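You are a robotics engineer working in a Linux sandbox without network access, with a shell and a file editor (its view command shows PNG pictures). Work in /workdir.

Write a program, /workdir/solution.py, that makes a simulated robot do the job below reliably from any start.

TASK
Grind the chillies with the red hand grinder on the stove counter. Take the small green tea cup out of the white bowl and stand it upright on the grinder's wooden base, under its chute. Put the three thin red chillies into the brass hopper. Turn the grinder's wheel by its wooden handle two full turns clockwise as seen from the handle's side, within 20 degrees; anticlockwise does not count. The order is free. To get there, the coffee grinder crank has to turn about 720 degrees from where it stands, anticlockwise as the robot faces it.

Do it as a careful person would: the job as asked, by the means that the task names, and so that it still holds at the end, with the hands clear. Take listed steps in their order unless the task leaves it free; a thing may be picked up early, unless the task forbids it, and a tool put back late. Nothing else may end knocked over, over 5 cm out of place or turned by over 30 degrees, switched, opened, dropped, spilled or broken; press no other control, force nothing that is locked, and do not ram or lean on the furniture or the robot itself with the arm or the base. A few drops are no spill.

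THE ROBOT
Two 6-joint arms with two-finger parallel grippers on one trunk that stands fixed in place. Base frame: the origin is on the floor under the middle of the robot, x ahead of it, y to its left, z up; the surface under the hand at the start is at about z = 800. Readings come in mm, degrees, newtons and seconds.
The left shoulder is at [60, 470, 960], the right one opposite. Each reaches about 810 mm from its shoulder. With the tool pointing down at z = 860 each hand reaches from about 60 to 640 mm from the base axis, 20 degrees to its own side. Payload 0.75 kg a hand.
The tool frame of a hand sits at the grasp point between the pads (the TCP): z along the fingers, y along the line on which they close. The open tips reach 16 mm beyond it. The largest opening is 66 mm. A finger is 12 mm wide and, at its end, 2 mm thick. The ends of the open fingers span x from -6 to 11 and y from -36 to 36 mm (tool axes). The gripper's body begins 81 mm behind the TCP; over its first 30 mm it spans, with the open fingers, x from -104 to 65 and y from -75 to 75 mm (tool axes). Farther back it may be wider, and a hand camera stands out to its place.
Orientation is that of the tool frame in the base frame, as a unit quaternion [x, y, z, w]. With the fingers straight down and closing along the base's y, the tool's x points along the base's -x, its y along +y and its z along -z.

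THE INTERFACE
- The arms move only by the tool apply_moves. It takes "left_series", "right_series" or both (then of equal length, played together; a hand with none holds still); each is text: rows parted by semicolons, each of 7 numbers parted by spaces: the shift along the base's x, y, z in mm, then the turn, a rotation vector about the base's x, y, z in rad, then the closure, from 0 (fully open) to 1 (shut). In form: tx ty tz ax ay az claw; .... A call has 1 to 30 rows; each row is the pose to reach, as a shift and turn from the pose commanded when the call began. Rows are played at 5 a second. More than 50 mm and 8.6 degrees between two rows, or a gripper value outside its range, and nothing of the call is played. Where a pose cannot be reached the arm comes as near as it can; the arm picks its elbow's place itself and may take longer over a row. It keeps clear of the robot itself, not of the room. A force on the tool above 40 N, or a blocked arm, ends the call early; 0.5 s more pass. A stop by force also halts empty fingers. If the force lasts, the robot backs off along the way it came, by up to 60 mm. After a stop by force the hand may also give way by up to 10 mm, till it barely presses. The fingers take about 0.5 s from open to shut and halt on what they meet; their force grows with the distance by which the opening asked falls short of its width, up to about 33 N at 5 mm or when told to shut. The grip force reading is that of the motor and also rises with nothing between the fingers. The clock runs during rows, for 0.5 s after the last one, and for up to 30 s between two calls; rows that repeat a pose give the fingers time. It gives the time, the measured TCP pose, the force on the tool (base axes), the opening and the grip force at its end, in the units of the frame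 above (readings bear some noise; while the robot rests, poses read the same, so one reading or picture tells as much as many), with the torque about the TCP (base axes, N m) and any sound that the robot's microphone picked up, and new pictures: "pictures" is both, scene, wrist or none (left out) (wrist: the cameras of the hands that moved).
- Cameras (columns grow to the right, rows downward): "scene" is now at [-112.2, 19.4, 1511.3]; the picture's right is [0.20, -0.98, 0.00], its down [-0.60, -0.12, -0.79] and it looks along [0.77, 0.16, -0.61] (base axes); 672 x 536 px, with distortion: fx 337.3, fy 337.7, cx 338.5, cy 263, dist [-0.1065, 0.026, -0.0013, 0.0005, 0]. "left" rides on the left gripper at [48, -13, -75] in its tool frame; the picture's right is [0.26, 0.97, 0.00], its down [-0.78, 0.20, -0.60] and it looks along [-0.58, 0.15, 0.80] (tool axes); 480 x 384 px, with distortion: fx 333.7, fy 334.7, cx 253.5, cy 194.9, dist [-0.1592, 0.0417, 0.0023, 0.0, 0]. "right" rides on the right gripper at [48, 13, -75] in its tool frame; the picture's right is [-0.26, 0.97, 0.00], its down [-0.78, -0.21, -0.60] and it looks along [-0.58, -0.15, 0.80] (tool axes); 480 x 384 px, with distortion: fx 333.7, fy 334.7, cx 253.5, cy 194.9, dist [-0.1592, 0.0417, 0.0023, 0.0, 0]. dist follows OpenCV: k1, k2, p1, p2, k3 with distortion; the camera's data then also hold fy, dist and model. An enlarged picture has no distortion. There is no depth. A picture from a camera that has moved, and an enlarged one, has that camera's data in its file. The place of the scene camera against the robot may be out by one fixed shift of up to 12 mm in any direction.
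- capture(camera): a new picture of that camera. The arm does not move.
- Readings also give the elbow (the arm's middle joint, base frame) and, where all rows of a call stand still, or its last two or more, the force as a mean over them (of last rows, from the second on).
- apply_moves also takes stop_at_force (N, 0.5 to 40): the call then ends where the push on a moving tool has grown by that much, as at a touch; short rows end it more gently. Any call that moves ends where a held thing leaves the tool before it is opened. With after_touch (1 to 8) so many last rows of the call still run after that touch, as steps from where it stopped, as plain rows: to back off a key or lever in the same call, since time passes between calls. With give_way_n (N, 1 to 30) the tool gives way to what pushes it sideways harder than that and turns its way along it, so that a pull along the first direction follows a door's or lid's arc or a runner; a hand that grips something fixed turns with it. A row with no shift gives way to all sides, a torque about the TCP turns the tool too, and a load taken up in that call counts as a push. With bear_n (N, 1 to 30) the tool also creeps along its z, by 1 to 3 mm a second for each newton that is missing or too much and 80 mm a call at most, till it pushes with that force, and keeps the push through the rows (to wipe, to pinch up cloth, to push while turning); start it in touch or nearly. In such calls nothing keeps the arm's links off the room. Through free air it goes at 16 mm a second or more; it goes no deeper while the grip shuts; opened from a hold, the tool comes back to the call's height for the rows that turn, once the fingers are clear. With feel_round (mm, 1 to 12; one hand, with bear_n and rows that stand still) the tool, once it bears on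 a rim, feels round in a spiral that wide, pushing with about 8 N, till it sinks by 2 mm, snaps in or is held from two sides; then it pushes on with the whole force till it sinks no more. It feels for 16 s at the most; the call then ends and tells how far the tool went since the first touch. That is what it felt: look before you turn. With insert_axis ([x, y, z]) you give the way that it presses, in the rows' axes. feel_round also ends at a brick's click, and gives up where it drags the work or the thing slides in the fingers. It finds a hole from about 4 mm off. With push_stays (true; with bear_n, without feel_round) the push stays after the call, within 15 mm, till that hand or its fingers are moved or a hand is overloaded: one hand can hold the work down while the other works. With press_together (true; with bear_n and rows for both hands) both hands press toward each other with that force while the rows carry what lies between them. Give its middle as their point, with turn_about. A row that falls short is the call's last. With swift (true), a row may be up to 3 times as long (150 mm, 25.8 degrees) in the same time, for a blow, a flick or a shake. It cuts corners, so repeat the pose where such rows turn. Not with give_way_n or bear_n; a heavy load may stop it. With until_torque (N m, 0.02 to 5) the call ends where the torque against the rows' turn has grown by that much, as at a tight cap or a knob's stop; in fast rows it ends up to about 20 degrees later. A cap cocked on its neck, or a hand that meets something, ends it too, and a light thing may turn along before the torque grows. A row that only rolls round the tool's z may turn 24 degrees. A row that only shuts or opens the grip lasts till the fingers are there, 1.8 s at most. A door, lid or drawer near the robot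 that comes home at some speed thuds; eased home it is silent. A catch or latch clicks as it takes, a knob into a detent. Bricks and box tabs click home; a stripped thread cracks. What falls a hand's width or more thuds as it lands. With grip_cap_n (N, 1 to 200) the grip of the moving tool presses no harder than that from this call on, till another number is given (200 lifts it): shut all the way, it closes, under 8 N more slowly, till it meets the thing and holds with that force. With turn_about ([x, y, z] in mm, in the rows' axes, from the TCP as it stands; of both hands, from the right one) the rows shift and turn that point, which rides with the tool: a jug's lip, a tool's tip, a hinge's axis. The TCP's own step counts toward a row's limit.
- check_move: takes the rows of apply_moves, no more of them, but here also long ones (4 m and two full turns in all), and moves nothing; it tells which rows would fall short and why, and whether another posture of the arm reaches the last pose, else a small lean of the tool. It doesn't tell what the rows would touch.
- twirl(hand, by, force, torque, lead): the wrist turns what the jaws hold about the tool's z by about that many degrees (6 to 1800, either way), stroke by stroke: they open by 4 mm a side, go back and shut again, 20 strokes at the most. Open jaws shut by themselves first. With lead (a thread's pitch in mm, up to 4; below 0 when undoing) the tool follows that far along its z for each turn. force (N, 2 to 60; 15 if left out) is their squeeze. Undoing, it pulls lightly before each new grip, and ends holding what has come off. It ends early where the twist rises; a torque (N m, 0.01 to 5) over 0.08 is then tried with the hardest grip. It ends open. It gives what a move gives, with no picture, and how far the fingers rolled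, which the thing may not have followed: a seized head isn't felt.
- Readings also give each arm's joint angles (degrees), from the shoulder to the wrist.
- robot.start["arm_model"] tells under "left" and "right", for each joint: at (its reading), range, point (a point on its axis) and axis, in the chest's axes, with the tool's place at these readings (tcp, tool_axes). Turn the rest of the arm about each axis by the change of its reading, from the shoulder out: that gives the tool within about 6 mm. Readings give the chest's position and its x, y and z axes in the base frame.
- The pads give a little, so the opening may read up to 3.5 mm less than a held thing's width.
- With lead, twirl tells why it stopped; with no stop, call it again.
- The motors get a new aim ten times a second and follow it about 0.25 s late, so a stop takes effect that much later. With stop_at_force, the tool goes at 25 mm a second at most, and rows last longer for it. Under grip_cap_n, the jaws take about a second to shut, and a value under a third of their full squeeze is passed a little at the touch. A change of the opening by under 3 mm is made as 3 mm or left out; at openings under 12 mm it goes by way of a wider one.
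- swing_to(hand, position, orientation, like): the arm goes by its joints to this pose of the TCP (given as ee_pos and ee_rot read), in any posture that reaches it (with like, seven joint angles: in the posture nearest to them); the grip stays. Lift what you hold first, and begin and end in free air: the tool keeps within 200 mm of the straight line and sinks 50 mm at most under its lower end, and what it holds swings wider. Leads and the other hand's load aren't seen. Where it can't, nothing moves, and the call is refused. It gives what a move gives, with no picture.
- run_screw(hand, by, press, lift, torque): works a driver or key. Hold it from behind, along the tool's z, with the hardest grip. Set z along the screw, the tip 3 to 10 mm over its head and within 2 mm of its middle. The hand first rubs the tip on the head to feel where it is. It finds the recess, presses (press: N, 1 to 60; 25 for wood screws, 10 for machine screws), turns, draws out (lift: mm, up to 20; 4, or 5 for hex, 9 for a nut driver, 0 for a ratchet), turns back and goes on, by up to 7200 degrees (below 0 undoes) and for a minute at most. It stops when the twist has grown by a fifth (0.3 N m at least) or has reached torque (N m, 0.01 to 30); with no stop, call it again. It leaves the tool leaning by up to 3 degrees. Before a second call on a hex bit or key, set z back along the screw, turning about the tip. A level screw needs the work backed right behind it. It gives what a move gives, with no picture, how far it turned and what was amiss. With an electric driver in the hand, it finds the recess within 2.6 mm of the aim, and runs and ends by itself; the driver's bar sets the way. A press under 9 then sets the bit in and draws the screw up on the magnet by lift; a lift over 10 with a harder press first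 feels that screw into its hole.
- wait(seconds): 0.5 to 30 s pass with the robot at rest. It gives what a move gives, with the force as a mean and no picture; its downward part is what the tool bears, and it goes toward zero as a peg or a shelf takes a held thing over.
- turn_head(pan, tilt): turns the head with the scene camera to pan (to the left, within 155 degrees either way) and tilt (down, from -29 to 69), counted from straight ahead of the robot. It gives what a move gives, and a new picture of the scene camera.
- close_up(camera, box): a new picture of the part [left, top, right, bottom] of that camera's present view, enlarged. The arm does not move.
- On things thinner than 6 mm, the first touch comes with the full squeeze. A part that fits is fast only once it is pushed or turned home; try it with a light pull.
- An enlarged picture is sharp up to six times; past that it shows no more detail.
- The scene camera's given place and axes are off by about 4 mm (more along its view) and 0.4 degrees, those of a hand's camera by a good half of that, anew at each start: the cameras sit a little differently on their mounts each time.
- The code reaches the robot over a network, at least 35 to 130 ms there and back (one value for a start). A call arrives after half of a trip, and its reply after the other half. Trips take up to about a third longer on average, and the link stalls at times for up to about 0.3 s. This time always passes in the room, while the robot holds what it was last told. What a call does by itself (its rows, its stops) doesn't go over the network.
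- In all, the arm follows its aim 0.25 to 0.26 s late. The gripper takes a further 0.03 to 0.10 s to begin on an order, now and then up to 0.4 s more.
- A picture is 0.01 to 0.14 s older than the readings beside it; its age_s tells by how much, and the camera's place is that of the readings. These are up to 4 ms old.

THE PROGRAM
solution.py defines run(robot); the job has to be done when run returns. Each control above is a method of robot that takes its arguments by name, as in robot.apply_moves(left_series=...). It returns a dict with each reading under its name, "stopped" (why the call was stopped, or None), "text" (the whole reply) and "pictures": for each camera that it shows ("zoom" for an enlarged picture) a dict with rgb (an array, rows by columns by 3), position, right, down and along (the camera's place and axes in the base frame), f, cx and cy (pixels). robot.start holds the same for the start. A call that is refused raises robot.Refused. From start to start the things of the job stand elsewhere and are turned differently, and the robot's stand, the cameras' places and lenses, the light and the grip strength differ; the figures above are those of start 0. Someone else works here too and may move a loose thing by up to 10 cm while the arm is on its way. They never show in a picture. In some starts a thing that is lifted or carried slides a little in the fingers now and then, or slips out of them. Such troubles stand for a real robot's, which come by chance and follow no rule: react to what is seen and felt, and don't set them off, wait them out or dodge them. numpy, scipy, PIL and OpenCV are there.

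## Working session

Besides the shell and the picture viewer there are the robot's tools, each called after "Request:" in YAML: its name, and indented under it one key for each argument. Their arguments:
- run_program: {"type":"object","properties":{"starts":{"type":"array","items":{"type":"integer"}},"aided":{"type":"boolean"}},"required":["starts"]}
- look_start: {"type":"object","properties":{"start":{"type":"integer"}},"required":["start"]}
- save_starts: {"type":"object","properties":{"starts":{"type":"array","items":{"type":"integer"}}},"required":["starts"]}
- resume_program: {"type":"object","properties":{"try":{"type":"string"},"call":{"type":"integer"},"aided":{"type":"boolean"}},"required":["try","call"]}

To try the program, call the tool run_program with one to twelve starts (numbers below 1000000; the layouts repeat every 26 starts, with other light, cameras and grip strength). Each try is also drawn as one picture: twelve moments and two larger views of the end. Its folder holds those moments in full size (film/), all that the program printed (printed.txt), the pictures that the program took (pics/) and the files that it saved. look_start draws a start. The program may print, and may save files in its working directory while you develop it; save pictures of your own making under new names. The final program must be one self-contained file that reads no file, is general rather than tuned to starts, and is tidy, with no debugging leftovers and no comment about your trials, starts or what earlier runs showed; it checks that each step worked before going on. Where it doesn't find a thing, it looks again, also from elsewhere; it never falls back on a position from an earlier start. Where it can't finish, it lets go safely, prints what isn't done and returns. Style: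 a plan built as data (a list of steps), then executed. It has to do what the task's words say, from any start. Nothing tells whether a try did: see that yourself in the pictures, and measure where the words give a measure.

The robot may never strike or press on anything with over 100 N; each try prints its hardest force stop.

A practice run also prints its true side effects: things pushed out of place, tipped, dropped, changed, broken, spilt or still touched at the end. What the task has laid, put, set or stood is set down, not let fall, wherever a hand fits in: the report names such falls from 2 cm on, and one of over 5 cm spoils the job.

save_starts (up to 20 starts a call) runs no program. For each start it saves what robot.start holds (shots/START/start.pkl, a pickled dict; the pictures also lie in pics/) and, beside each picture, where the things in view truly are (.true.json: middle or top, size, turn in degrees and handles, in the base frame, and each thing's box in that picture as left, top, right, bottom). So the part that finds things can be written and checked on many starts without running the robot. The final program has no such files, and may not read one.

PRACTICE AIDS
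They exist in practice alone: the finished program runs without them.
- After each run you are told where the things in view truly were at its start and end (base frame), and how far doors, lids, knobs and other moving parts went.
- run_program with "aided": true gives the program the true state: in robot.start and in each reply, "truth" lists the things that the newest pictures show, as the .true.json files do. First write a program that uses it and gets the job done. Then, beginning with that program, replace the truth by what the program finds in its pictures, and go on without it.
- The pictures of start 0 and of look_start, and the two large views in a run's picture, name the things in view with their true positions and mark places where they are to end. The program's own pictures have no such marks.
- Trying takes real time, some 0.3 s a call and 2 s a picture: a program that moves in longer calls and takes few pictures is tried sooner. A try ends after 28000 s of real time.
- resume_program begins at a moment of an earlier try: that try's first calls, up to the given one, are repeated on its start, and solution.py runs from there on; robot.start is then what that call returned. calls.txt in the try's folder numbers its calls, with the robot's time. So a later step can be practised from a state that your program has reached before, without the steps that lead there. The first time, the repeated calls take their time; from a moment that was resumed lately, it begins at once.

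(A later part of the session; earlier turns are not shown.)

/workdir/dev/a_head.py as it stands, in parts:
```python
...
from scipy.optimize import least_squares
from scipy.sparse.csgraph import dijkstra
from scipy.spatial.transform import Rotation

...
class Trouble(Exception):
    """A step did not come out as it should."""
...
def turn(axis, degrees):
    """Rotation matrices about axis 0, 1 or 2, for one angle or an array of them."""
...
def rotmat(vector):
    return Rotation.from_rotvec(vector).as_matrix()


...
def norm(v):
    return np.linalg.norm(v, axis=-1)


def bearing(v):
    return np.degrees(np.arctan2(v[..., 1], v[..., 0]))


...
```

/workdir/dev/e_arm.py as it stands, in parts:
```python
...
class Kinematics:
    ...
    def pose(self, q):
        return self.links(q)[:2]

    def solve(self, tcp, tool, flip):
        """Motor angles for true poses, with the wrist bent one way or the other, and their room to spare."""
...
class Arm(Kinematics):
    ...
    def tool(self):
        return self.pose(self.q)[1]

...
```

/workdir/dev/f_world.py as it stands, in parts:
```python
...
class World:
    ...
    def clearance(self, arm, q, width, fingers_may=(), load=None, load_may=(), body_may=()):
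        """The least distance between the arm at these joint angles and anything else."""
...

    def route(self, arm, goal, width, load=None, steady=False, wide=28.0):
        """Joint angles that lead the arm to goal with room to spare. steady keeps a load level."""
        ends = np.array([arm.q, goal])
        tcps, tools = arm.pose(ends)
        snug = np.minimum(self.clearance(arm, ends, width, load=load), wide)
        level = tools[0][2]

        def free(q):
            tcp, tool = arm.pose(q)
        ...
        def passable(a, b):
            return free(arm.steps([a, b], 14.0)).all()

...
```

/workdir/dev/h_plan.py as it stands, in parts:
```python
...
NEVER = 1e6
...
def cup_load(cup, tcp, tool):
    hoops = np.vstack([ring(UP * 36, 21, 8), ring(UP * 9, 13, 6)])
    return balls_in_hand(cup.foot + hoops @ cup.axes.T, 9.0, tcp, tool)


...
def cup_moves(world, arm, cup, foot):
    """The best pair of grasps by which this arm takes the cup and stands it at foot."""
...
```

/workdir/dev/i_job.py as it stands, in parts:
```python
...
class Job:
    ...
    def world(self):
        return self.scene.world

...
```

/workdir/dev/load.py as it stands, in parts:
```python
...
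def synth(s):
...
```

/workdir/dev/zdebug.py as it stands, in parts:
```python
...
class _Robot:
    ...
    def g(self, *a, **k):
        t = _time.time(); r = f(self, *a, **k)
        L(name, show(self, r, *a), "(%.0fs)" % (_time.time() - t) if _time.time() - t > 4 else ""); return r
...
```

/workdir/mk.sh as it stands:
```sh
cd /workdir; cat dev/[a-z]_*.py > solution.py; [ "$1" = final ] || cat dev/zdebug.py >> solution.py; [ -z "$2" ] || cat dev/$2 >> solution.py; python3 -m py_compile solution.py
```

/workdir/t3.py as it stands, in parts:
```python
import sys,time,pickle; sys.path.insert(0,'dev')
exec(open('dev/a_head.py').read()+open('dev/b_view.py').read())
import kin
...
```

Request:
run_program:
  starts: [16]

```text
start 16: the program crashed; ended at 112 s after 32 calls; force stops 0; side effects: bar teacup is still touched; picture: runs/010_start16/film.png
truly, at the start (base frame, mm): tea cup middle [635.0, -286.0, 837.0], turned -90.0 degrees; coffee grinder chute top [350.0, -106.0, 818.0], turned -74.0 degrees; chilli middle [379.0, -369.0, 805.0], turned 89.0 degrees; coffee grinder middle [400.0, -91.0, 936.0], turned -74.0 degrees; chilli middle [465.0, 26.0, 805.0], turned 178.0 degrees; chilli middle [468.0, -246.0, 805.0], turned -102.0 degrees; coffee grinder crank middle [433.0, -144.0, 962.0], turned to 0.1 degrees (shut 0.0, open 360.0); hob power button middle [600.0, 490.0, 860.0], slid to -0.0 (shut 0.0, open 2.0); hob plus button middle [600.0, 420.0, 860.0], slid to -0.0 (shut 0.0, open 2.0); hob minus button middle [600.0, 560.0, 860.0], slid to -0.0 (shut 0.0, open 2.0)
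truly, at the end (base frame, mm): tea cup middle [636.0, -283.0, 923.0], turned -90.0 degrees; coffee grinder chute top [350.0, -106.0, 818.0], turned -74.0 degrees; chilli middle [379.0, -369.0, 805.0], turned 89.0 degrees; coffee grinder middle [400.0, -91.0, 936.0], turned -74.0 degrees; chilli middle [465.0, 26.0, 805.0], turned 178.0 degrees; chilli middle [468.0, -246.0, 805.0], turned -102.0 degrees; coffee grinder crank middle [433.0, -144.0, 962.0], turned to 0.1 degrees (shut 0.0, open 360.0); serving bowl middle [635.0, -286.0, 836.0], turned -90.0 degrees; pan lid middle [665.0, -486.0, 856.0], turned -90.0 degrees; brown plate middle [665.0, -486.0, 817.0], turned -90.0 degrees; lid rack middle [920.0, -260.0, 894.0], turned -90.0 degrees; stock powder jar middle [690.0, 8.0, 912.0], turned -90.0 degrees; stock powder jar lid middle [690.0, 8.0, 1015.0], turned -90.0 degrees; turner middle [911.0, -457.0, 950.0], turned 180.0 degrees; utensil holder middle [885.0, -492.0, 905.0], turned -90.0 degrees; dark soy sauce bottle middle [900.0, -70.0, 950.0], turned -90.0 degrees
truly, parts that move: coffee grinder crank turns from 0 (shut) to 360 (open) degrees: 0.1 at the start, 0.1 to 0.1 on the way, 0.1 at the end; hob power button slides from 0 (shut) to 2 (open) mm: -0 at the start, -0 to -0 on the way, -0 at the end; hob plus button slides from 0 (shut) to 2 (open) mm: -0 at the start, -0 to -0 on the way, -0 at the end; hob minus button slides from 0 (shut) to 2 (open) mm: -0 at the start, -0 to -0 on the way, -0 at the end
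While trying to stand the cup under the chute: there is no free way for the right arm.
While trying to stand the cup under the chute: there is no free way for the right arm.
While trying to stand the cup under the chute: there is no free way for the right arm.
While trying to stand the cup under the chute: there is no free way for the right arm.
While trying to stand the cup under the chute: there is no free way for the right arm.
While trying to stand the cup under the chute: there is no free way for the right arm.
While trying to stand the cup under the chute: there is no free way for the right arm.
While trying to stand the cup under the chute: there is no free way for the right arm.
Not done: stand the cup under the chute.
Traceback (most recent call last):
  File "solution.py", line 2068, in run
    _run(_Robot(robot))
    ~~~~^^^^^^^^^^^^^^^
  File "solution.py", line 2007, in run
    act(job)
    ~~~^^^^^
  File "solution.py", line 1836, in feed_chilli
    if self.held.spot is None:
       ^^^^^^^^^^^^^^
AttributeError: 'Hold' object has no attribute 'spot'
```

```bash
cd /workdir; head -30 runs/010_start16/log.txt | cut -c1-220
cat > t13.py <<'E'
exec(open('dev/load.py').read())
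import sys
for s in map(int,sys.argv[1:]):
    W=synth(s);g=W.grinder;arm=W.arms[s==20]
    a,b=cup_moves(W,arm,W.cup,g.world(g.CUP_SPOT))
    if a.cost+b.cost>NEVER: continue
    t=time.time();p=W.route(arm,a.q[0],66);o='%d to pick %d %.1f'%(s,len(p),time.time()-t)
    L=cup_load(W.cup,a.places[3],a.tool);W.cup=None;arm.q=a.q[4];t=time.time()
    o+=' ends %s %s %s'%(a.q[4],b.q[5],W.clearance(arm,np.array([a.q[4],b.q[5]]),58,load=L))
    try: p=W.route(arm,b.q[5],58,L,True);o+=' carry %d top %.0f'%(len(p),arm.pose(np.array(p))[0][:,2].max())
    except Trouble as e: o+=' FAIL'
    print(o,'%.1f'%(time.time()-t))
E
python3 t13.py 16 0 1 3 4 21 22
```

```text
 10     1 find_cup True [ 638.9 -289.3  814. ] (10s)
 10     1 find_chillies ['[464.3  25.8] 178 True', '[ 380.5 -374.5] 89 True', '[ 469.1 -248.6] -101 False'] 
 10     1 survey [400.2 -92.3 800. ] -73.7 lift 8.9 jars [array([690. ,  10.7, 800. ])] bowl [ 637.4 -288.3  800. ] (24s)
 10     1 plan_cup right 2.7 3.5 tool z [ 57.5  17.9 -79.9] x [-76.3 -23.8 -60.2] to [ 350.3 -106.9  818. ] 
 10     1 route 1 
 13    16 look right sightings 1 err [ 0.1 -3.8 -0.4 -0.2 -0.1 -0.2 -1.2 -0.4 -0.3] nudge [ 0. -0. -0.] 
 13    16 route 1 
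 15    21 look right sightings 2 err [ 0.5 -8.4  2.5  0.5  0.2 -0.2 -1.  -0.8  0.6] nudge [0.4 0.1 0.4] 
 15    21 route 1 
 17    25 look right sightings 3 err [ 1.5 -6.   2.2  0.3  0.  -0.1 -1.1 -0.8  0.5] nudge [-0.   0.4  0.1] 
 17    25 route 2 
 19    31 look right sightings 3 err [ 1.5 -6.   2.2  0.3  0.  -0.1 -1.1 -0.8  0.5] nudge [-0.   0.4  0.1] 
 19    31 find_cup True [ 643.5 -292.1  814. ] 
 20    34 settle at [ 628.8 -296.7  881.7] off [-0.2 -0.4  0.4] f [-15.7  -3.5   3.2] 
 21    34 look right sightings 3 err [ 1.5 -6.   2.2  0.3  0.  -0.1 -1.1 -0.8  0.5] nudge [-0.   0.4  0.1] 
 21    34 find_cup True [ 644.6 -290.6  814. ] 
 22    35 settle at [ 642.4 -291.3  864.1] off [-0.7  0.1  0.5] f [-15.5  -5.7   2.7] 
 23    37 grip ('right', (0, 18), 55.1) (8s)
 24    40 TROUBLE there is no free way for the right arm < route < move < leave_cup < stand_cup < run
 25    49 grip ('right', (0, 18), 55.1) (28s)
 25    49 TROUBLE there is no free way for the right arm < route < move < leave_cup < stand_cup < run
 26    58 grip ('right', (0, 18), 55.1) (26s)
 26    58 TROUBLE there is no free way for the right arm < route < move < leave_cup < stand_cup < run
 27    67 grip ('right', (0, 18), 55.1) (25s)
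 27    67 TROUBLE there is no free way for the right arm < route < move < leave_cup < stand_cup < run
 28    76 grip ('right', (0, 18), 55.1) (23s)
 28    76 TROUBLE there is no free way for the right arm < route < move < leave_cup < stand_cup < run
 29    85 grip ('right', (0, 18), 55.1) (25s)
 29    85 TROUBLE there is no free way for the right arm < route < move < leave_cup < stand_cup < run
 30    94 grip ('right', (0, 18), 54.9) (29s)
16 to pick 1 0.0 ends [17.2 28.9 80.1  3.1 34.  -4.8] [ 74.5  25.6  94.6 -40.   68.9 112.5] [60.2 26. ] FAIL 7.5
0 to pick 1 0.0 ends [ 31.9  42.6  61.6  13.2  27.7 -17. ] [52.4 42.9 69.5 -5.7 18.7  7. ] [60.2 26. ] carry 2 top 970 0.1
1 to pick 1 0.0 ends [34.5 50.4 41.4 -3.5 51.4  5.8] [ 46.3  34.4  79.2  32.1  38.9 -54.1] [60.2 26. ] carry 2 top 977 0.1
3 to pick 1 0.0 ends [34.5 50.3 41.5 -3.5 51.3  5.8] [ 78.   40.1  68.9 -39.5  67.9  92.4] [60.2 26. ] FAIL 5.0
4 to pick 1 0.0 ends [27.7 50.7 43.4  2.4 42.9 -3.4] [ 68.4  54.3  44.7 -43.6  75.6  87.7] [59.6 26. ] FAIL 5.1
21 to pick 1 0.0 ends [32.  54.9 39.1 -2.5 37.1  3.3] [ 69.   48.4  59.8 -52.2  55.   84. ] [60.2 26. ] FAIL 5.4
22 to pick 1 0.0 ends [32.  54.8 39.2 -2.5 37.   3.3] [ 78.   54.6  47.8 -49.9  80.4  98.1] [56.8 26. ] FAIL 5.5
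```

```bash
cd /workdir; cat > t14.py <<'E'
exec(open('dev/load.py').read())
W=synth(16);g=W.grinder;arm=W.arms[0]
a,b=cup_moves(W,arm,W.cup,g.world(g.CUP_SPOT))
L=cup_load(W.cup,a.places[3],a.tool);W.cup=None;arm.q=a.q[4]
print(a.places[4],b.places[5],b.tool[:,2]*100)
_sw=shortest_way
def shortest_way(nodes,passable):
    ok=[passable(nodes[1],n) for n in nodes[2:]];ok0=[passable(nodes[0],n) for n in nodes[2:]]
    print(len(nodes),sum(ok),sum(ok0));print(np.percentile(arm.pose(nodes)[0],[2,25,50,75,98],axis=0));return _sw(nodes,passable)
try: W.route(arm,b.q[5],58,L,True)
except Trouble: pass
E
python3 t14.py
```

```text
[ 632.9 -286.8  936.1] [291.6 -84.1 894.1] [ 56.6 -20.6 -79.9]
214 48 53
[[ 211.  -367.8  902.1]
 [ 265.7 -279.9  943.6]
 [ 308.3 -182.6  972. ]
 [ 593.6  -75.7 1006.6]
 [ 688.8   12.4 1056.8]]
599 62 208
[[ 200.1 -462.5  896.7]
 [ 291.1 -308.4  972.3]
 [ 490.9 -249.6 1013.7]
 [ 594.8 -172.3 1055.8]
 [ 677.6    7.9 1190.2]]
```

```bash
cd /workdir; python3 - <<'E'
s=open('dev/f_world.py').read(); i=s.index('    def route(self')
open('dev/f_world.py','w').write(s[:i]+'''    def route(self, arm, goal, width, load=None, steady=False):
        """Joint angles that lead the arm to goal with room to spare. steady keeps a load level and low."""
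        ends = np.array([arm.q, goal])
        tcps, tools = arm.pose(ends)
        snug = self.clearance(arm, ends, width, load=load)
        chance = np.random.default_rng(len(arm.looked))
        for room, above, count in ((26.0, 40, 300), (16.0, 200, 700), (9.0, 300, 1200)):
            ceiling = tcps[:, 2].max() + above + 150 * (not steady)
            tight = np.minimum(snug, room)

            def free(q):
                tcp, tool = arm.pose(q)
                away = norm(tcp[:, None] - tcps) + 60 * norm(tool[:, None, :, 0] - tools[:, :, 0])
                need = np.minimum((tight - 1.5 - 0.15 * np.abs(tight) + 0.16 * away).min(1), room)
                good = (self.clearance(arm, q, width, load=load) > need) & (tcp[:, 2] < ceiling)
                return good & (tool[:, 2] @ tools[0][2] > 0.93) if steady else good

            def advance(a, b):
                """How far the straight way from a to b is free."""
                steps = arm.steps([a, b], 12.0)
                blocked = np.flatnonzero(~free(steps))
                return b if not len(blocked) else steps[blocked[0] - 2] if blocked[0] > 2 else a

            if advance(ends[0], goal) is goal:
                return [goal]
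            t = np.clip(chance.uniform(-0.3, 1.3, (count, 1)), 0, 1)
            size = chance.uniform(0.2, 1.5, (count, 1))
            tcp = tcps[0] + t * (tcps[1] - tcps[0]) + size * chance.normal((0, 0, 0.3 * above), (90, 90, 60), (count, 3))
            tool = arm.pose(ends[0] + t * (ends[1] - ends[0]))[1]
            if steady:
                tool = turn(2, bearing(tool[..., 1]) - bearing(tools[0, :, 1]) + chance.normal(0, 25, count)) @ tools[0]
            else:
                tool = rotmat(size * chance.normal(0, 0.25, (count, 3))) @ tool
            tcp -= tool[:, :, 2] * chance.uniform(0, 70, (count, 1))
            q, spare = (np.concatenate(v) for v in zip(*(arm.solve(tcp, tool, f) for f in set(np.sign(ends[:, 4])))))
            q = q[spare > 1]
            path = join(*ends, chance.permutation(q[free(q)]), advance) if len(q) else None
            if path is not None:
                for _ in range(2):
                    path = shorten([path[0], *arm.steps(path, 45.0)], advance, path)[::-1]
                return path[1:]
        raise Trouble(f"there is no free way for the {arm.hand} arm")


def join(start, goal, aims, advance):
    """Grows a tree of free legs from each end toward the aims until they meet; gives the way, or None."""
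    trees = [[[start]], [[goal]]]

    def grow(tree, aim):
        branch = tree[norm((np.array([b[-1] for b in tree]) - aim) * (1.0, 1.0, 0.8, 0.4, 0.5, 0.3)).argmin()]
        tip = advance(branch[-1], aim)
        if tip is not branch[-1]:
            tree.append(branch + [tip])
        return branch + [tip]

    for number, aim in enumerate(aims):
        one = grow(trees[number % 2], aim)
        if one[-1] is not one[-2]:
            other = grow(trees[1 - number % 2], one[-1])
            if other[-1] is one[-1]:
                return (one + other[-2::-1])[::1 - 2 * (number % 2)]
    return None


def shorten(stations, advance, otherwise):
    """Leaves out the stations of a way that can be skipped."""
    path, here = [stations[0]], 0
    while here < len(stations) - 1:
        ahead = range(len(stations) - 1, here, -1)
        here = next((i for i in ahead if advance(path[-1], stations[i]) is stations[i]), None)
        if here is None:
            return otherwise
        path.append(stations[here])
    return path
''')
s=open('dev/a_head.py').read().replace('from scipy.sparse.csgraph import dijkstra\n','');open('dev/a_head.py','w').write(s)
E
python3 t13.py 16 0 1 3 4 21 22 2 5 6 8 10 11 12 13 20 25 | sed 's/ends.*\]//'
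```

```text
16 to pick 1 0.0  carry 5 top 950 0.7
0 to pick 1 0.0  carry 2 top 961 0.1
1 to pick 1 0.0  carry 2 top 959 0.1
3 to pick 1 0.0  carry 4 top 958 0.3
4 to pick 1 0.0  carry 4 top 954 0.5
21 to pick 1 0.0  carry 4 top 946 0.4
22 to pick 1 0.0  carry 6 top 998 0.9
2 to pick 1 0.0  carry 4 top 953 0.4
5 to pick 1 0.0  carry 2 top 951 0.2
6 to pick 1 0.0  carry 3 top 951 0.2
8 to pick 1 0.0  carry 4 top 963 0.4
10 to pick 1 0.0  carry 4 top 954 0.4
11 to pick 1 0.0  carry 5 top 956 0.3
12 to pick 1 0.0  carry 4 top 952 0.5
13 to pick 1 0.0  carry 3 top 1053 1.3
20 to pick 1 0.0  carry 4 top 1057 0.9
25 to pick 1 0.0  carry 6 top 986 1.0
```

```bash
cd /workdir; sh mk.sh
```

```text
(no output)
```

Request:
run_program:
  starts: [16,13]

```text
start 16: the program crashed; ended at 198 s after 102 calls; force stops 0; side effects: chili is still touched; chili is still touched; picture: runs/011_start16/film.png
truly, at the start (base frame, mm): tea cup middle [635.0, -286.0, 837.0], turned -90.0 degrees; coffee grinder chute top [350.0, -106.0, 818.0], turned -74.0 degrees; chilli middle [379.0, -369.0, 805.0], turned 89.0 degrees; coffee grinder middle [400.0, -91.0, 936.0], turned -74.0 degrees; chilli middle [465.0, 26.0, 805.0], turned 178.0 degrees; chilli middle [468.0, -246.0, 805.0], turned -102.0 degrees; coffee grinder crank middle [433.0, -144.0, 962.0], turned to 0.1 degrees (shut 0.0, open 360.0); hob power button middle [600.0, 490.0, 860.0], slid to -0.0 (shut 0.0, open 2.0); hob plus button middle [600.0, 420.0, 860.0], slid to -0.0 (shut 0.0, open 2.0); hob minus button middle [600.0, 560.0, 860.0], slid to -0.0 (shut 0.0, open 2.0)
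truly, at the end (base frame, mm): tea cup middle [347.0, -103.0, 841.0], turned -131.0 degrees; coffee grinder chute top [350.0, -106.0, 818.0], turned -74.0 degrees; chilli middle [424.0, -77.0, 1018.0], turned -128.0 degrees; coffee grinder middle [400.0, -91.0, 936.0], turned -74.0 degrees; chilli middle [434.0, -84.0, 1016.0], turned -136.0 degrees; chilli middle [429.0, -82.0, 1020.0], turned -128.0 degrees; coffee grinder crank middle [433.0, -144.0, 962.0], turned to 0.2 degrees (shut 0.0, open 360.0); stock powder jar lid middle [690.0, 8.0, 1015.0], turned -90.0 degrees; stock powder jar middle [690.0, 8.0, 912.0], turned -90.0 degrees; serving bowl middle [635.0, -286.0, 836.0], turned -90.0 degrees; hob power button middle [600.0, 490.0, 860.0], slid to -0.0 (shut 0.0, open 2.0); cooking wine bottle middle [830.0, 15.0, 923.0], turned -90.0 degrees; hob plus button middle [600.0, 420.0, 860.0], slid to -0.0 (shut 0.0, open 2.0); hob minus button middle [600.0, 560.0, 860.0], slid to -0.0 (shut 0.0, open 2.0); hob right zone button middle [600.0, 290.0, 860.0], slid to -0.0 (shut 0.0, open 2.0)
truly, parts that move: coffee grinder crank turns from 0 (shut) to 360 (open) degrees: 0.1 at the start, 0.1 to 0.2 on the way, 0.2 at the end; hob power button slides from 0 (shut) to 2 (open) mm: -0 at the start, -0 to -0 on the way, -0 at the end; hob plus button slides from 0 (shut) to 2 (open) mm: -0 at the start, -0 to -0 on the way, -0 at the end; hob minus button slides from 0 (shut) to 2 (open) mm: -0 at the start, -0 to -0 on the way, -0 at the end; hob right zone button slides from 0 (shut) to 2 (open) mm: -0 at the start, -0 to -0 on the way, -0 at the end
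While trying to put the chillies into the hopper: the chilli was partly hidden.
While trying to put the chillies into the hopper: the chilli was partly hidden.
Traceback (most recent call last):
  File "solution.py", line 2079, in run
    _run(_Robot(robot))
    ~~~~^^^^^^^^^^^^^^^
  File "solution.py", line 2018, in run
    act(job)
    ~~~^^^^^
  File "solution.py", line 1848, in feed_chilli
    self.drop_chilli()
    ~~~~~~~~~~~~~~~~^^
  File "solution.py", line 1933, in drop_chilli
    arm.go(drop.places[0], drop.tool, 8.0)
    ~~~~~~^^^^^^^^^^^^^^^^^^^^^^^^^^^^^^^^
  File "solution.py", line 938, in go
    self.follow(self.line(tcp, tool), stride)
    ~~~~~~~~~~~^^^^^^^^^^^^^^^^^^^^^^^^^^^^^^
  File "solution.py", line 911, in follow
    self.play(self.leads(goals[part]), **options)
    ~~~~~~~~~^^^^^^^^^^^^^^^^^^^^^^^^^^^^^^^^^^^^
  File "solution.py", line 871, in play
    self.take(self.robot.apply_moves(**{self.hand + "_series": series}, pictures="none", **options))
              ~~~~~~~~~~~~~~~~~~~~~~^^^^^^^^^^^^^^^^^^^^^^^^^^^^^^^^^^^^^^^^^^^^^^^^^^^^^^^^^^^^^^^
  File "solution.py", line 2038, in call
    r = getattr(s.r, name)(**k); _state["n"] += 1; _state["t"] = r.get("t", _state["t"])
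Refused: row 1 steps farther than a row can; nothing moved

start 13: the program crashed; ended at 188 s after 94 calls; force stops 0; side effects: none; picture: runs/011_start13/film.png
truly, at the start (base frame, mm): tea cup middle [685.0, -136.0, 837.0], turned -90.0 degrees; coffee grinder chute top [406.0, 20.0, 818.0], turned -93.0 degrees; chilli middle [523.0, -215.0, 805.0], turned -8.0 degrees; coffee grinder middle [458.0, 18.0, 936.0], turned -93.0 degrees; chilli middle [484.0, 197.0, 805.0], turned 92.0 degrees; chilli middle [436.0, -202.0, 805.0], turned 101.0 degrees; coffee grinder crank middle [472.0, -43.0, 962.0], turned to 0.1 degrees (shut 0.0, open 360.0)
truly, at the end (base frame, mm): tea cup middle [409.0, 21.0, 841.0], turned -137.0 degrees; coffee grinder chute top [406.0, 20.0, 818.0], turned -93.0 degrees; chilli middle [508.0, 41.0, 1034.0], turned -140.0 degrees; coffee grinder middle [458.0, 18.0, 936.0], turned -93.0 degrees; chilli middle [484.0, 197.0, 805.0], turned 92.0 degrees; chilli middle [436.0, -202.0, 805.0], turned 101.0 degrees; coffee grinder crank middle [472.0, -43.0, 962.0], turned to 0.1 degrees (shut 0.0, open 360.0); stock powder jar middle [740.0, 158.0, 912.0], turned -90.0 degrees; stock powder jar lid middle [740.0, 158.0, 1015.0], turned -90.0 degrees; serving bowl middle [685.0, -136.0, 836.0], turned -90.0 degrees; cooking wine bottle middle [880.0, 165.0, 923.0], turned -90.0 degrees; frying pan middle [836.0, 303.0, 906.0], turned -104.0 degrees
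truly, parts that move: coffee grinder crank turns from 0 (shut) to 360 (open) degrees: 0.1 at the start, 0.1 to 0.1 on the way, 0.1 at the end; hob plus button slides from 0 (shut) to 2 (open) mm: -0 at the start, -0 to -0 on the way, -0 at the end; hob power button slides from 0 (shut) to 2 (open) mm: -0 at the start, -0 to -0 on the way, -0 at the end; hob right zone button slides from 0 (shut) to 2 (open) mm: -0 at the start, -0 to -0 on the way, -0 at the end; hob minus button slides from 0 (shut) to 2 (open) mm: -0 at the start, -0 to -0 on the way, -0 at the end; hob left zone button slides from 0 (shut) to 2 (open) mm: -0 at the start, -0 to -0 on the way, -0 at the end; kettle switch turns from 0 (shut) to 14 (open) degrees: 0 at the start, 0 to 0 on the way, 0 at the end
While trying to put the chillies into the hopper: the fingers hold nothing.
Traceback (most recent call last):
  File "solution.py", line 2018, in run
    act(job)
    ~~~^^^^^
  File "solution.py", line 1846, in feed_chilli
    self.take_chilli()
    ~~~~~~~~~~~~~~~~^^
  File "solution.py", line 1901, in take_chilli
    self.held.check()
    ~~~~~~~~~~~~~~~^^
  File "solution.py", line 2000, in check
    raise Trouble("the fingers hold nothing")
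<run_path>.Trouble: the fingers hold nothing

During handling of the above exception, another exception occurred:

Traceback (most recent call last):
  File "solution.py", line 2079, in run
    _run(_Robot(robot))
    ~~~~^^^^^^^^^^^^^^^
  File "solution.py", line 2021, in run
    job.recover()
    ~~~~~~~~~~~^^
  File "solution.py", line 1722, in recover
    self.withdraw(arm, 40)
    ~~~~~~~~~~~~~^^^^^^^^^
  File "solution.py", line 1710, in withdraw
    arm.go(arm.tcp - distance * arm.tool[:, 2])
    ~~~~~~^^^^^^^^^^^^^^^^^^^^^^^^^^^^^^^^^^^^^
  File "solution.py", line 938, in go
    self.follow(self.line(tcp, tool), stride)
    ~~~~~~~~~~~^^^^^^^^^^^^^^^^^^^^^^^^^^^^^^
  File "solution.py", line 911, in follow
    self.play(self.leads(goals[part]), **options)
    ~~~~~~~~~^^^^^^^^^^^^^^^^^^^^^^^^^^^^^^^^^^^^
  File "solution.py", line 871, in play
    self.take(self.robot.apply_moves(**{self.hand + "_series": series}, pictures="none", **options))
              ~~~~~~~~~~~~~~~~~~~~~~^^^^^^^^^^^^^^^^^^^^^^^^^^^^^^^^^^^^^^^^^^^^^^^^^^^^^^^^^^^^^^^
  File "solution.py", line 2038, in call
    r = getattr(s.r, name)(**k); _state["n"] += 1; _state["t"] = r.get("t", _state["t"])
Refused: row 1 steps farther than a row can; nothing moved
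```

```bash
cd /workdir; cut -c1-200 runs/011_start16/log.txt | grep -v "route\|settle" | sed 's/sightings//'
```

```text
 10     1 find_cup True [ 639.1 -289.3  814. ] (10s)
 10     1 find_chillies ['[464.3  25.8] 178 True', '[ 380.5 -374.5] 89 True', '[ 469.2 -248.6] -101 False'] 
 10     1 survey [400.3 -92.3 800. ] -73.7 lift 8.9 jars [array([690.1,  10.6, 800. ])] bowl [ 637.5 -288.4  800. ] (25s)
 10     1 plan_cup right 2.7 3.5 tool z [ 56.1  21.7 -79.9] x [-74.5 -28.8 -60.2] to [ 350.4 -106.9  818. ] 
 13    16 look right  1 err [ 0.1 -3.8 -0.3 -0.3 -0.1 -0.2 -1.2 -0.3 -0.2] nudge [ 0. -0. -0.] 
 15    22 look right  2 err [ 0.6 -8.   2.3  0.4  0.2 -0.2 -1.  -0.8  0.6] nudge [0.4 0.1 0.3] 
 17    26 look right  3 err [ 1.4 -5.9  1.6  0.3  0.  -0.2 -1.3 -0.7  0.5] nudge [-0.1  0.3  0.1] 
 19    32 look right  3 err [ 1.4 -5.9  1.6  0.3  0.  -0.2 -1.3 -0.7  0.5] nudge [-0.1  0.3  0.1] 
 19    32 find_cup True [ 643.8 -292.5  814. ] 
 22    36 look right  3 err [ 1.4 -5.9  1.6  0.3  0.  -0.2 -1.3 -0.7  0.5] nudge [-0.1  0.3  0.1] 
 22    36 find_cup True [ 644.3 -290.3  814. ] 
 29    45 grip ('right', (0, 18), 53.6) (7s)
 33    57 look right  4 err [-2.4 -8.2  1.   0.7  0.5 -0.8 -1.2 -0.8  0.9] nudge [-0.5  0.1 -0.2] 
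 36    64 grip ('right', (66.0,), 66.1) (5s)
 38    67 look right  5 err [-2.3 -7.8  1.1  0.7  0.5 -0.8 -1.1 -0.8  0.7] nudge [-0.2  0.1 -0.3] 
 38    67 find_cup True [ 345.4 -106.   818. ] 
 38    67 plan_chilli [ 380.5 -374.5  804.5] right 5.1 [20, 180, -17, 0, 0, 32] None (5s)
 40    78 look right  6 err [-2.5 -7.7  0.2  0.7  0.3 -0.6 -1.1 -0.8  0.8] nudge [-1.7  0.6 -0.9] 
 41    81 grip ('right', (32.0,), 32.0) (4s)
 44    92 grip ('right', (0, 5), 11.3) (15s)
 46    99 FORCE right [-16.8, -18.2, -15.5]
 47    99 check_grinder False [400.3 -92.3 800. ] -73.7 
 48    99 look right  7 err [-3.2 -8.   1.1  0.7  0.4 -0.7 -1.  -0.8  0.7] nudge [-0.2  0.5  0. ] 
 54   109 grip ('right', (20,), 20.2) (5s)
 55   112 FORCE right [-16.4, -17.9, -15.0]
 56   112 look right  8 err [-3.6 -7.9  1.7  0.7  0.5 -0.8 -1.  -0.8  0.8] nudge [0.  0.7 0.4] 
 56   112 plan_chilli [464.3  25.8 804.5] right 12.7 [-40, 180, 3, 0, 0, 22] None 
 57   115 grip ('right', (66.0,), 65.9) (5s)
 59   120 look right  9 err [-3.7 -7.3  2.1  0.7  0.5 -0.8 -0.9 -0.8  0.7] nudge [ 0.6  1.1 -0.7] 
 60   123 grip ('right', (22.0,), 22.0) (5s)
 63   129 grip ('right', (0, 5), 4.9) (6s)
 66   136 check_grinder False [400.3 -92.3 800. ] -73.7 
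 67   136 look right  10 err [-3.9 -7.4  2.4  0.7  0.6 -0.8 -0.9 -0.8  0.7] nudge [-0.7  0.5 -0.1] 
 75   148 grip ('right', (20,), 20.2) (5s)
 77   151 look right  11 err [-4.  -7.3  2.3  0.7  0.5 -0.8 -0.9 -0.8  0.6] nudge [-0.2  0.3  1.6] 
 79   156 look right  12 err [-3.5 -7.1  2.1  0.7  0.5 -0.7 -0.9 -0.9  0.6] nudge [1.1 0.3 0.3] 
 79   156 find_chillies ['[ 469.7 -247.2] -100 False'] 
 79   156 TROUBLE the chilli was partly hidden < take_chilli < feed_chilli < run < run < <module> < _run_code
 80   159 grip ('right', (42.3,), 42.3) (5s)
 82   162 look right  13 err [-3.3 -6.7  1.6  0.6  0.6 -0.8 -0.8 -0.8  0.5] nudge [-0.3  0.3 -1.4] 
 82   162 find_chillies ['[ 470.7 -248.2] -101 True'] 
 82   162 TROUBLE the chilli was partly hidden < take_chilli < feed_chilli < run < run < <module> < _run_code
 83   166 grip ('right', (64.3,), 64.3) (7s)
 83   166 plan_chilli [ 470.7 -248.2  804.5] right 6.9 [-20, 180, -7, 0, 0, 32] None 
 85   172 look right  14 err [-3.3 -6.8  2.4  0.7  0.7 -0.9 -0.9 -0.7  0.6] nudge [-0.3  0.5 -0.8] 
 86   174 grip ('right', (32.0,), 32.2) (4s)
 89   181 grip ('right', (0, 5), 7.7) (6s)
 92   187 check_grinder False [400.3 -92.3 800. ] -73.7 
 93   187 look right  15 err [-3.4 -6.8  2.5  0.7  0.7 -0.9 -0.9 -0.8  0.6] nudge [-0.   0.4  0.4] 
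 99   196 FORCE right [3.1, -1.0, 29.4]
100   197 FORCE right [1.4, -2.8, 32.3]
101   198 grip ('right', (20,), 19.4) (6s)
101   198 END
```

```bash
cd /workdir; cut -c1-170 runs/011_start13/log.txt | grep -v "route\|look" | sed -n 4,60p; grep settle runs/011_start16/log.txt | tail -12; ls runs/011_start16/pics | tr '\n' ' '; ls runs/011_start13/pics | tail -8| tr '\n' ' '
cat > sheet.py <<'E'
import sys,cv2,numpy as np,glob
ims=[]
for a in sys.argv[1:]:
    run,ns=a.split(':')
    for n in ns.split(','):
        f=sorted(glob.glob('/workdir/runs/*%s/pics/%03d_*.png'%(run,int(n))))[-1];im=cv2.resize(cv2.imread(f),(360,288),interpolation=cv2.INTER_AREA)
        cv2.putText(im,n,(4,18),0,.6,(0,255,0),2);ims.append(im)
c=min(len(ims),4 if len(ims)>6 or len(ims)==4 else 3)
while len(ims)%c: ims.append(0*ims[0])
cv2.imwrite('/workdir/m0.png',np.vstack([np.hstack(ims[i:i+c]) for i in range(0,len(ims),c)]))
E
```

```text
 10     1 plan_cup right 5.3 3.0 tool z [ 57.6  28.5 -76.6] x [-68.6 -34.  -64.3] to [400.1  18.9 818. ] 
 20    38 find_cup True [ 668.9 -145.4  814. ] 
 26    45 settle at [ 653.9 -152.8  880.8] off [ 0.7 -1.7  3.1] f [21.  11.4 -2.8] (10s)
 27    45 find_cup True [ 668.7 -145.4  814. ] 
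 30    49 FORCE right [27.1, 15.0, -3.7]
 33    52 settle at [ 666.4 -146.5  864. ] off [ 0.7  0.7 -0.3] f [0.1 0.4 4.2] (10s)
 34    54 grip ('right', (0, 18), 55.0) (6s)
 37    67 FORCE right [-6.1, -27.4, -1.7]
 39    70 FORCE right [-11.6, -26.6, -1.2]
 40    71 FORCE right [-11.2, -29.0, -1.2]
 40    71 settle at [397.7  19.8 882. ] off [-0.2  0.9 -0. ] f [-11.2 -29.   -1.2] 
 42    75 grip ('right', (66.0,), 65.7) (4s)
 44    78 find_cup True [403.1  19.8 818. ] 
 44    78 plan_chilli [ 519.4 -218.4  804.5] right 17.4 [30, 180, -17, 0, 0, 32] None (4s)
 48    94 grip ('right', (32.0,), 31.7) (5s)
 51    98 settle at [ 482.6 -213.1  836.8] off [ 0.3  0.3 -0.8] f [-9.9 -9.6  2.4] 
 57   105 settle at [ 495.  -214.8  815.2] off [-0.5  1.3  0.5] f [-10.3  -9.7   3. ] (9s)
 58   108 grip ('right', (0, 5), 6.7) (5s)
 61   114 check_grinder False [452.1  16.7 800. ] -92.4 
 64   118 settle at [ 481.6   15.1 1094.6] off [-0.2  0.9 -0.3] f [-14.1 -18.   -9.5] 
 67   122 settle at [ 492.1   24.  1065. ] off [-0.6  0.4  1.1] f [-0.1  0.2 -8.4] (6s)
 68   123 FORCE right [18.3, 21.6, 6.7]
 68   123 grip ('right', (20,), 19.6) 
 70   126 plan_chilli [477.2 197.  804.5] left 11.7 [-10, 180, -17, 0, 0, 32] None 
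 82   157 grip ('left', (32.0,), 32.0) 
 84   160 settle at [477.2 183.  842.2] off [ 0.4  0.2 -0.1] f [-14.8  10.4   1. ] 
 87   164 FORCE left [-24.9, 18.8, 19.0]
 88   165 FORCE left [-25.2, 18.7, 20.4]
 89   166 FORCE left [0.6, 5.6, 29.6]
 90   167 FORCE left [1.8, 5.3, 32.6]
 90   167 settle at [477.4 178.6 817.6] off [1.6 0.7 3.1] f [ 1.8  5.3 32.6] (11s)
 91   183 FORCE left [-12.0, 13.7, 27.3]
 91   183 grip ('left', (0, 5), 33.4) (28s)
 91   183 TROUBLE the fingers hold nothing < check < take_chilli < feed_chilli < run < run < <module>
 92   184 FORCE left [-11.5, 14.2, 27.9]
 92   184 grip ('left', (0, 5), 33.4) 
 93   188 grip ('left', (55.4,), 55.1) (6s)
 93   188 END
 42    82 settle at [ 380.8 -405.4  839.6] off [-1.  -0.2  0.3] f [ 2.6 -1.   5.5] 
 43    84 settle at [ 380.8 -396.9  816.1] off [-0.2 -0.1 -0. ] f [ 2.1 -1.6  7.7] 
 49   102 settle at [ 430.9  -82.3 1078.1] off [-0.8 -1.   0.2] f [16.9 18.  10.1] 
 53   107 settle at [ 435.6  -78.4 1043.2] off [-0.3  0.4 -0.4] f [-5.3 -4.9  0.6] (9s)
 61   124 settle at [441.1  26.  836.9] off [-1.   0.   0.7] f [-12.1 -19.5   2.8] 
 62   126 settle at [457.2  25.6 817.7] off [0.  0.  1.1] f [-13.6 -21.2   5.9] 
 68   139 settle at [ 430.9  -82.3 1070.1] off [-0.1 -0.7  0.5] f [16.  17.9  8.1] 
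 74   146 settle at [ 435.6  -78.4 1035.2] off [ 0.2 -0.6  1.9] f [ -8.4 -12.7  11. ] (17s)
 87   176 settle at [ 469.  -250.7  841.6] off [-0.  -0.3  0.9] f [-12.5  -5.8   3. ] 
 88   178 settle at [ 470.7 -242.3  818.1] off [ 0.5 -0.1  0.8] f [-11.   -5.5   5.2] 
 94   190 settle at [ 430.3  -81.8 1070.1] off [-0.5  0.  -0.6] f [18.4 17.5  8.9] 
100   197 settle at [ 433.4  -76.4 1035.2] off [ 0.2 -0.4  4.4] f [ 1.4 -2.8 32.3] (17s)
000_left.json 000_left.png 000_right.json 000_right.png 000_scene.json 000_scene.png 001_scene.json 001_scene.png 002_scene.json 002_scene.png 003_zoom.json 003_zoom.png 004_zoom.json 004_zoom.png 005_zoom.json 005_zoom.png 006_zoom.json 006_zoom.png 007_zoom.json 007_zoom.png 008_zoom.json 008_zoom.png 009_zoom.json 009_zoom.png 010_zoom.json 010_zoom.png 015_right.json 015_right.png 018_right.json 018_right.png 020_right.json 020_right.png 023_right.json 023_right.png 026_right.json 026_right.png 040_right.json 040_right.png 047_right.json 047_right.png 050_right.json 050_right.png 060_zoom.json 060_zoom.png 061_right.json 061_right.png 071_right.json 071_right.png 075_right.json 075_right.png 083_zoom.json 083_zoom.png 084_right.json 084_right.png 096_right.json 096_right.png 099_right.json 099_right.png 102_right.json 102_right.png 106_right.json 106_right.png 115_zoom.json 115_zoom.png 116_right.json 116_right.png 092_left.json 092_left.png 095_left.json 095_left.png 099_left.json 099_left.png 101_left.json 101_left.png 
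```

```bash
cd /workdir; python3 sheet.py 011_start16:26,40,47,50,61,71,96,116
```

```text
(no output)
```

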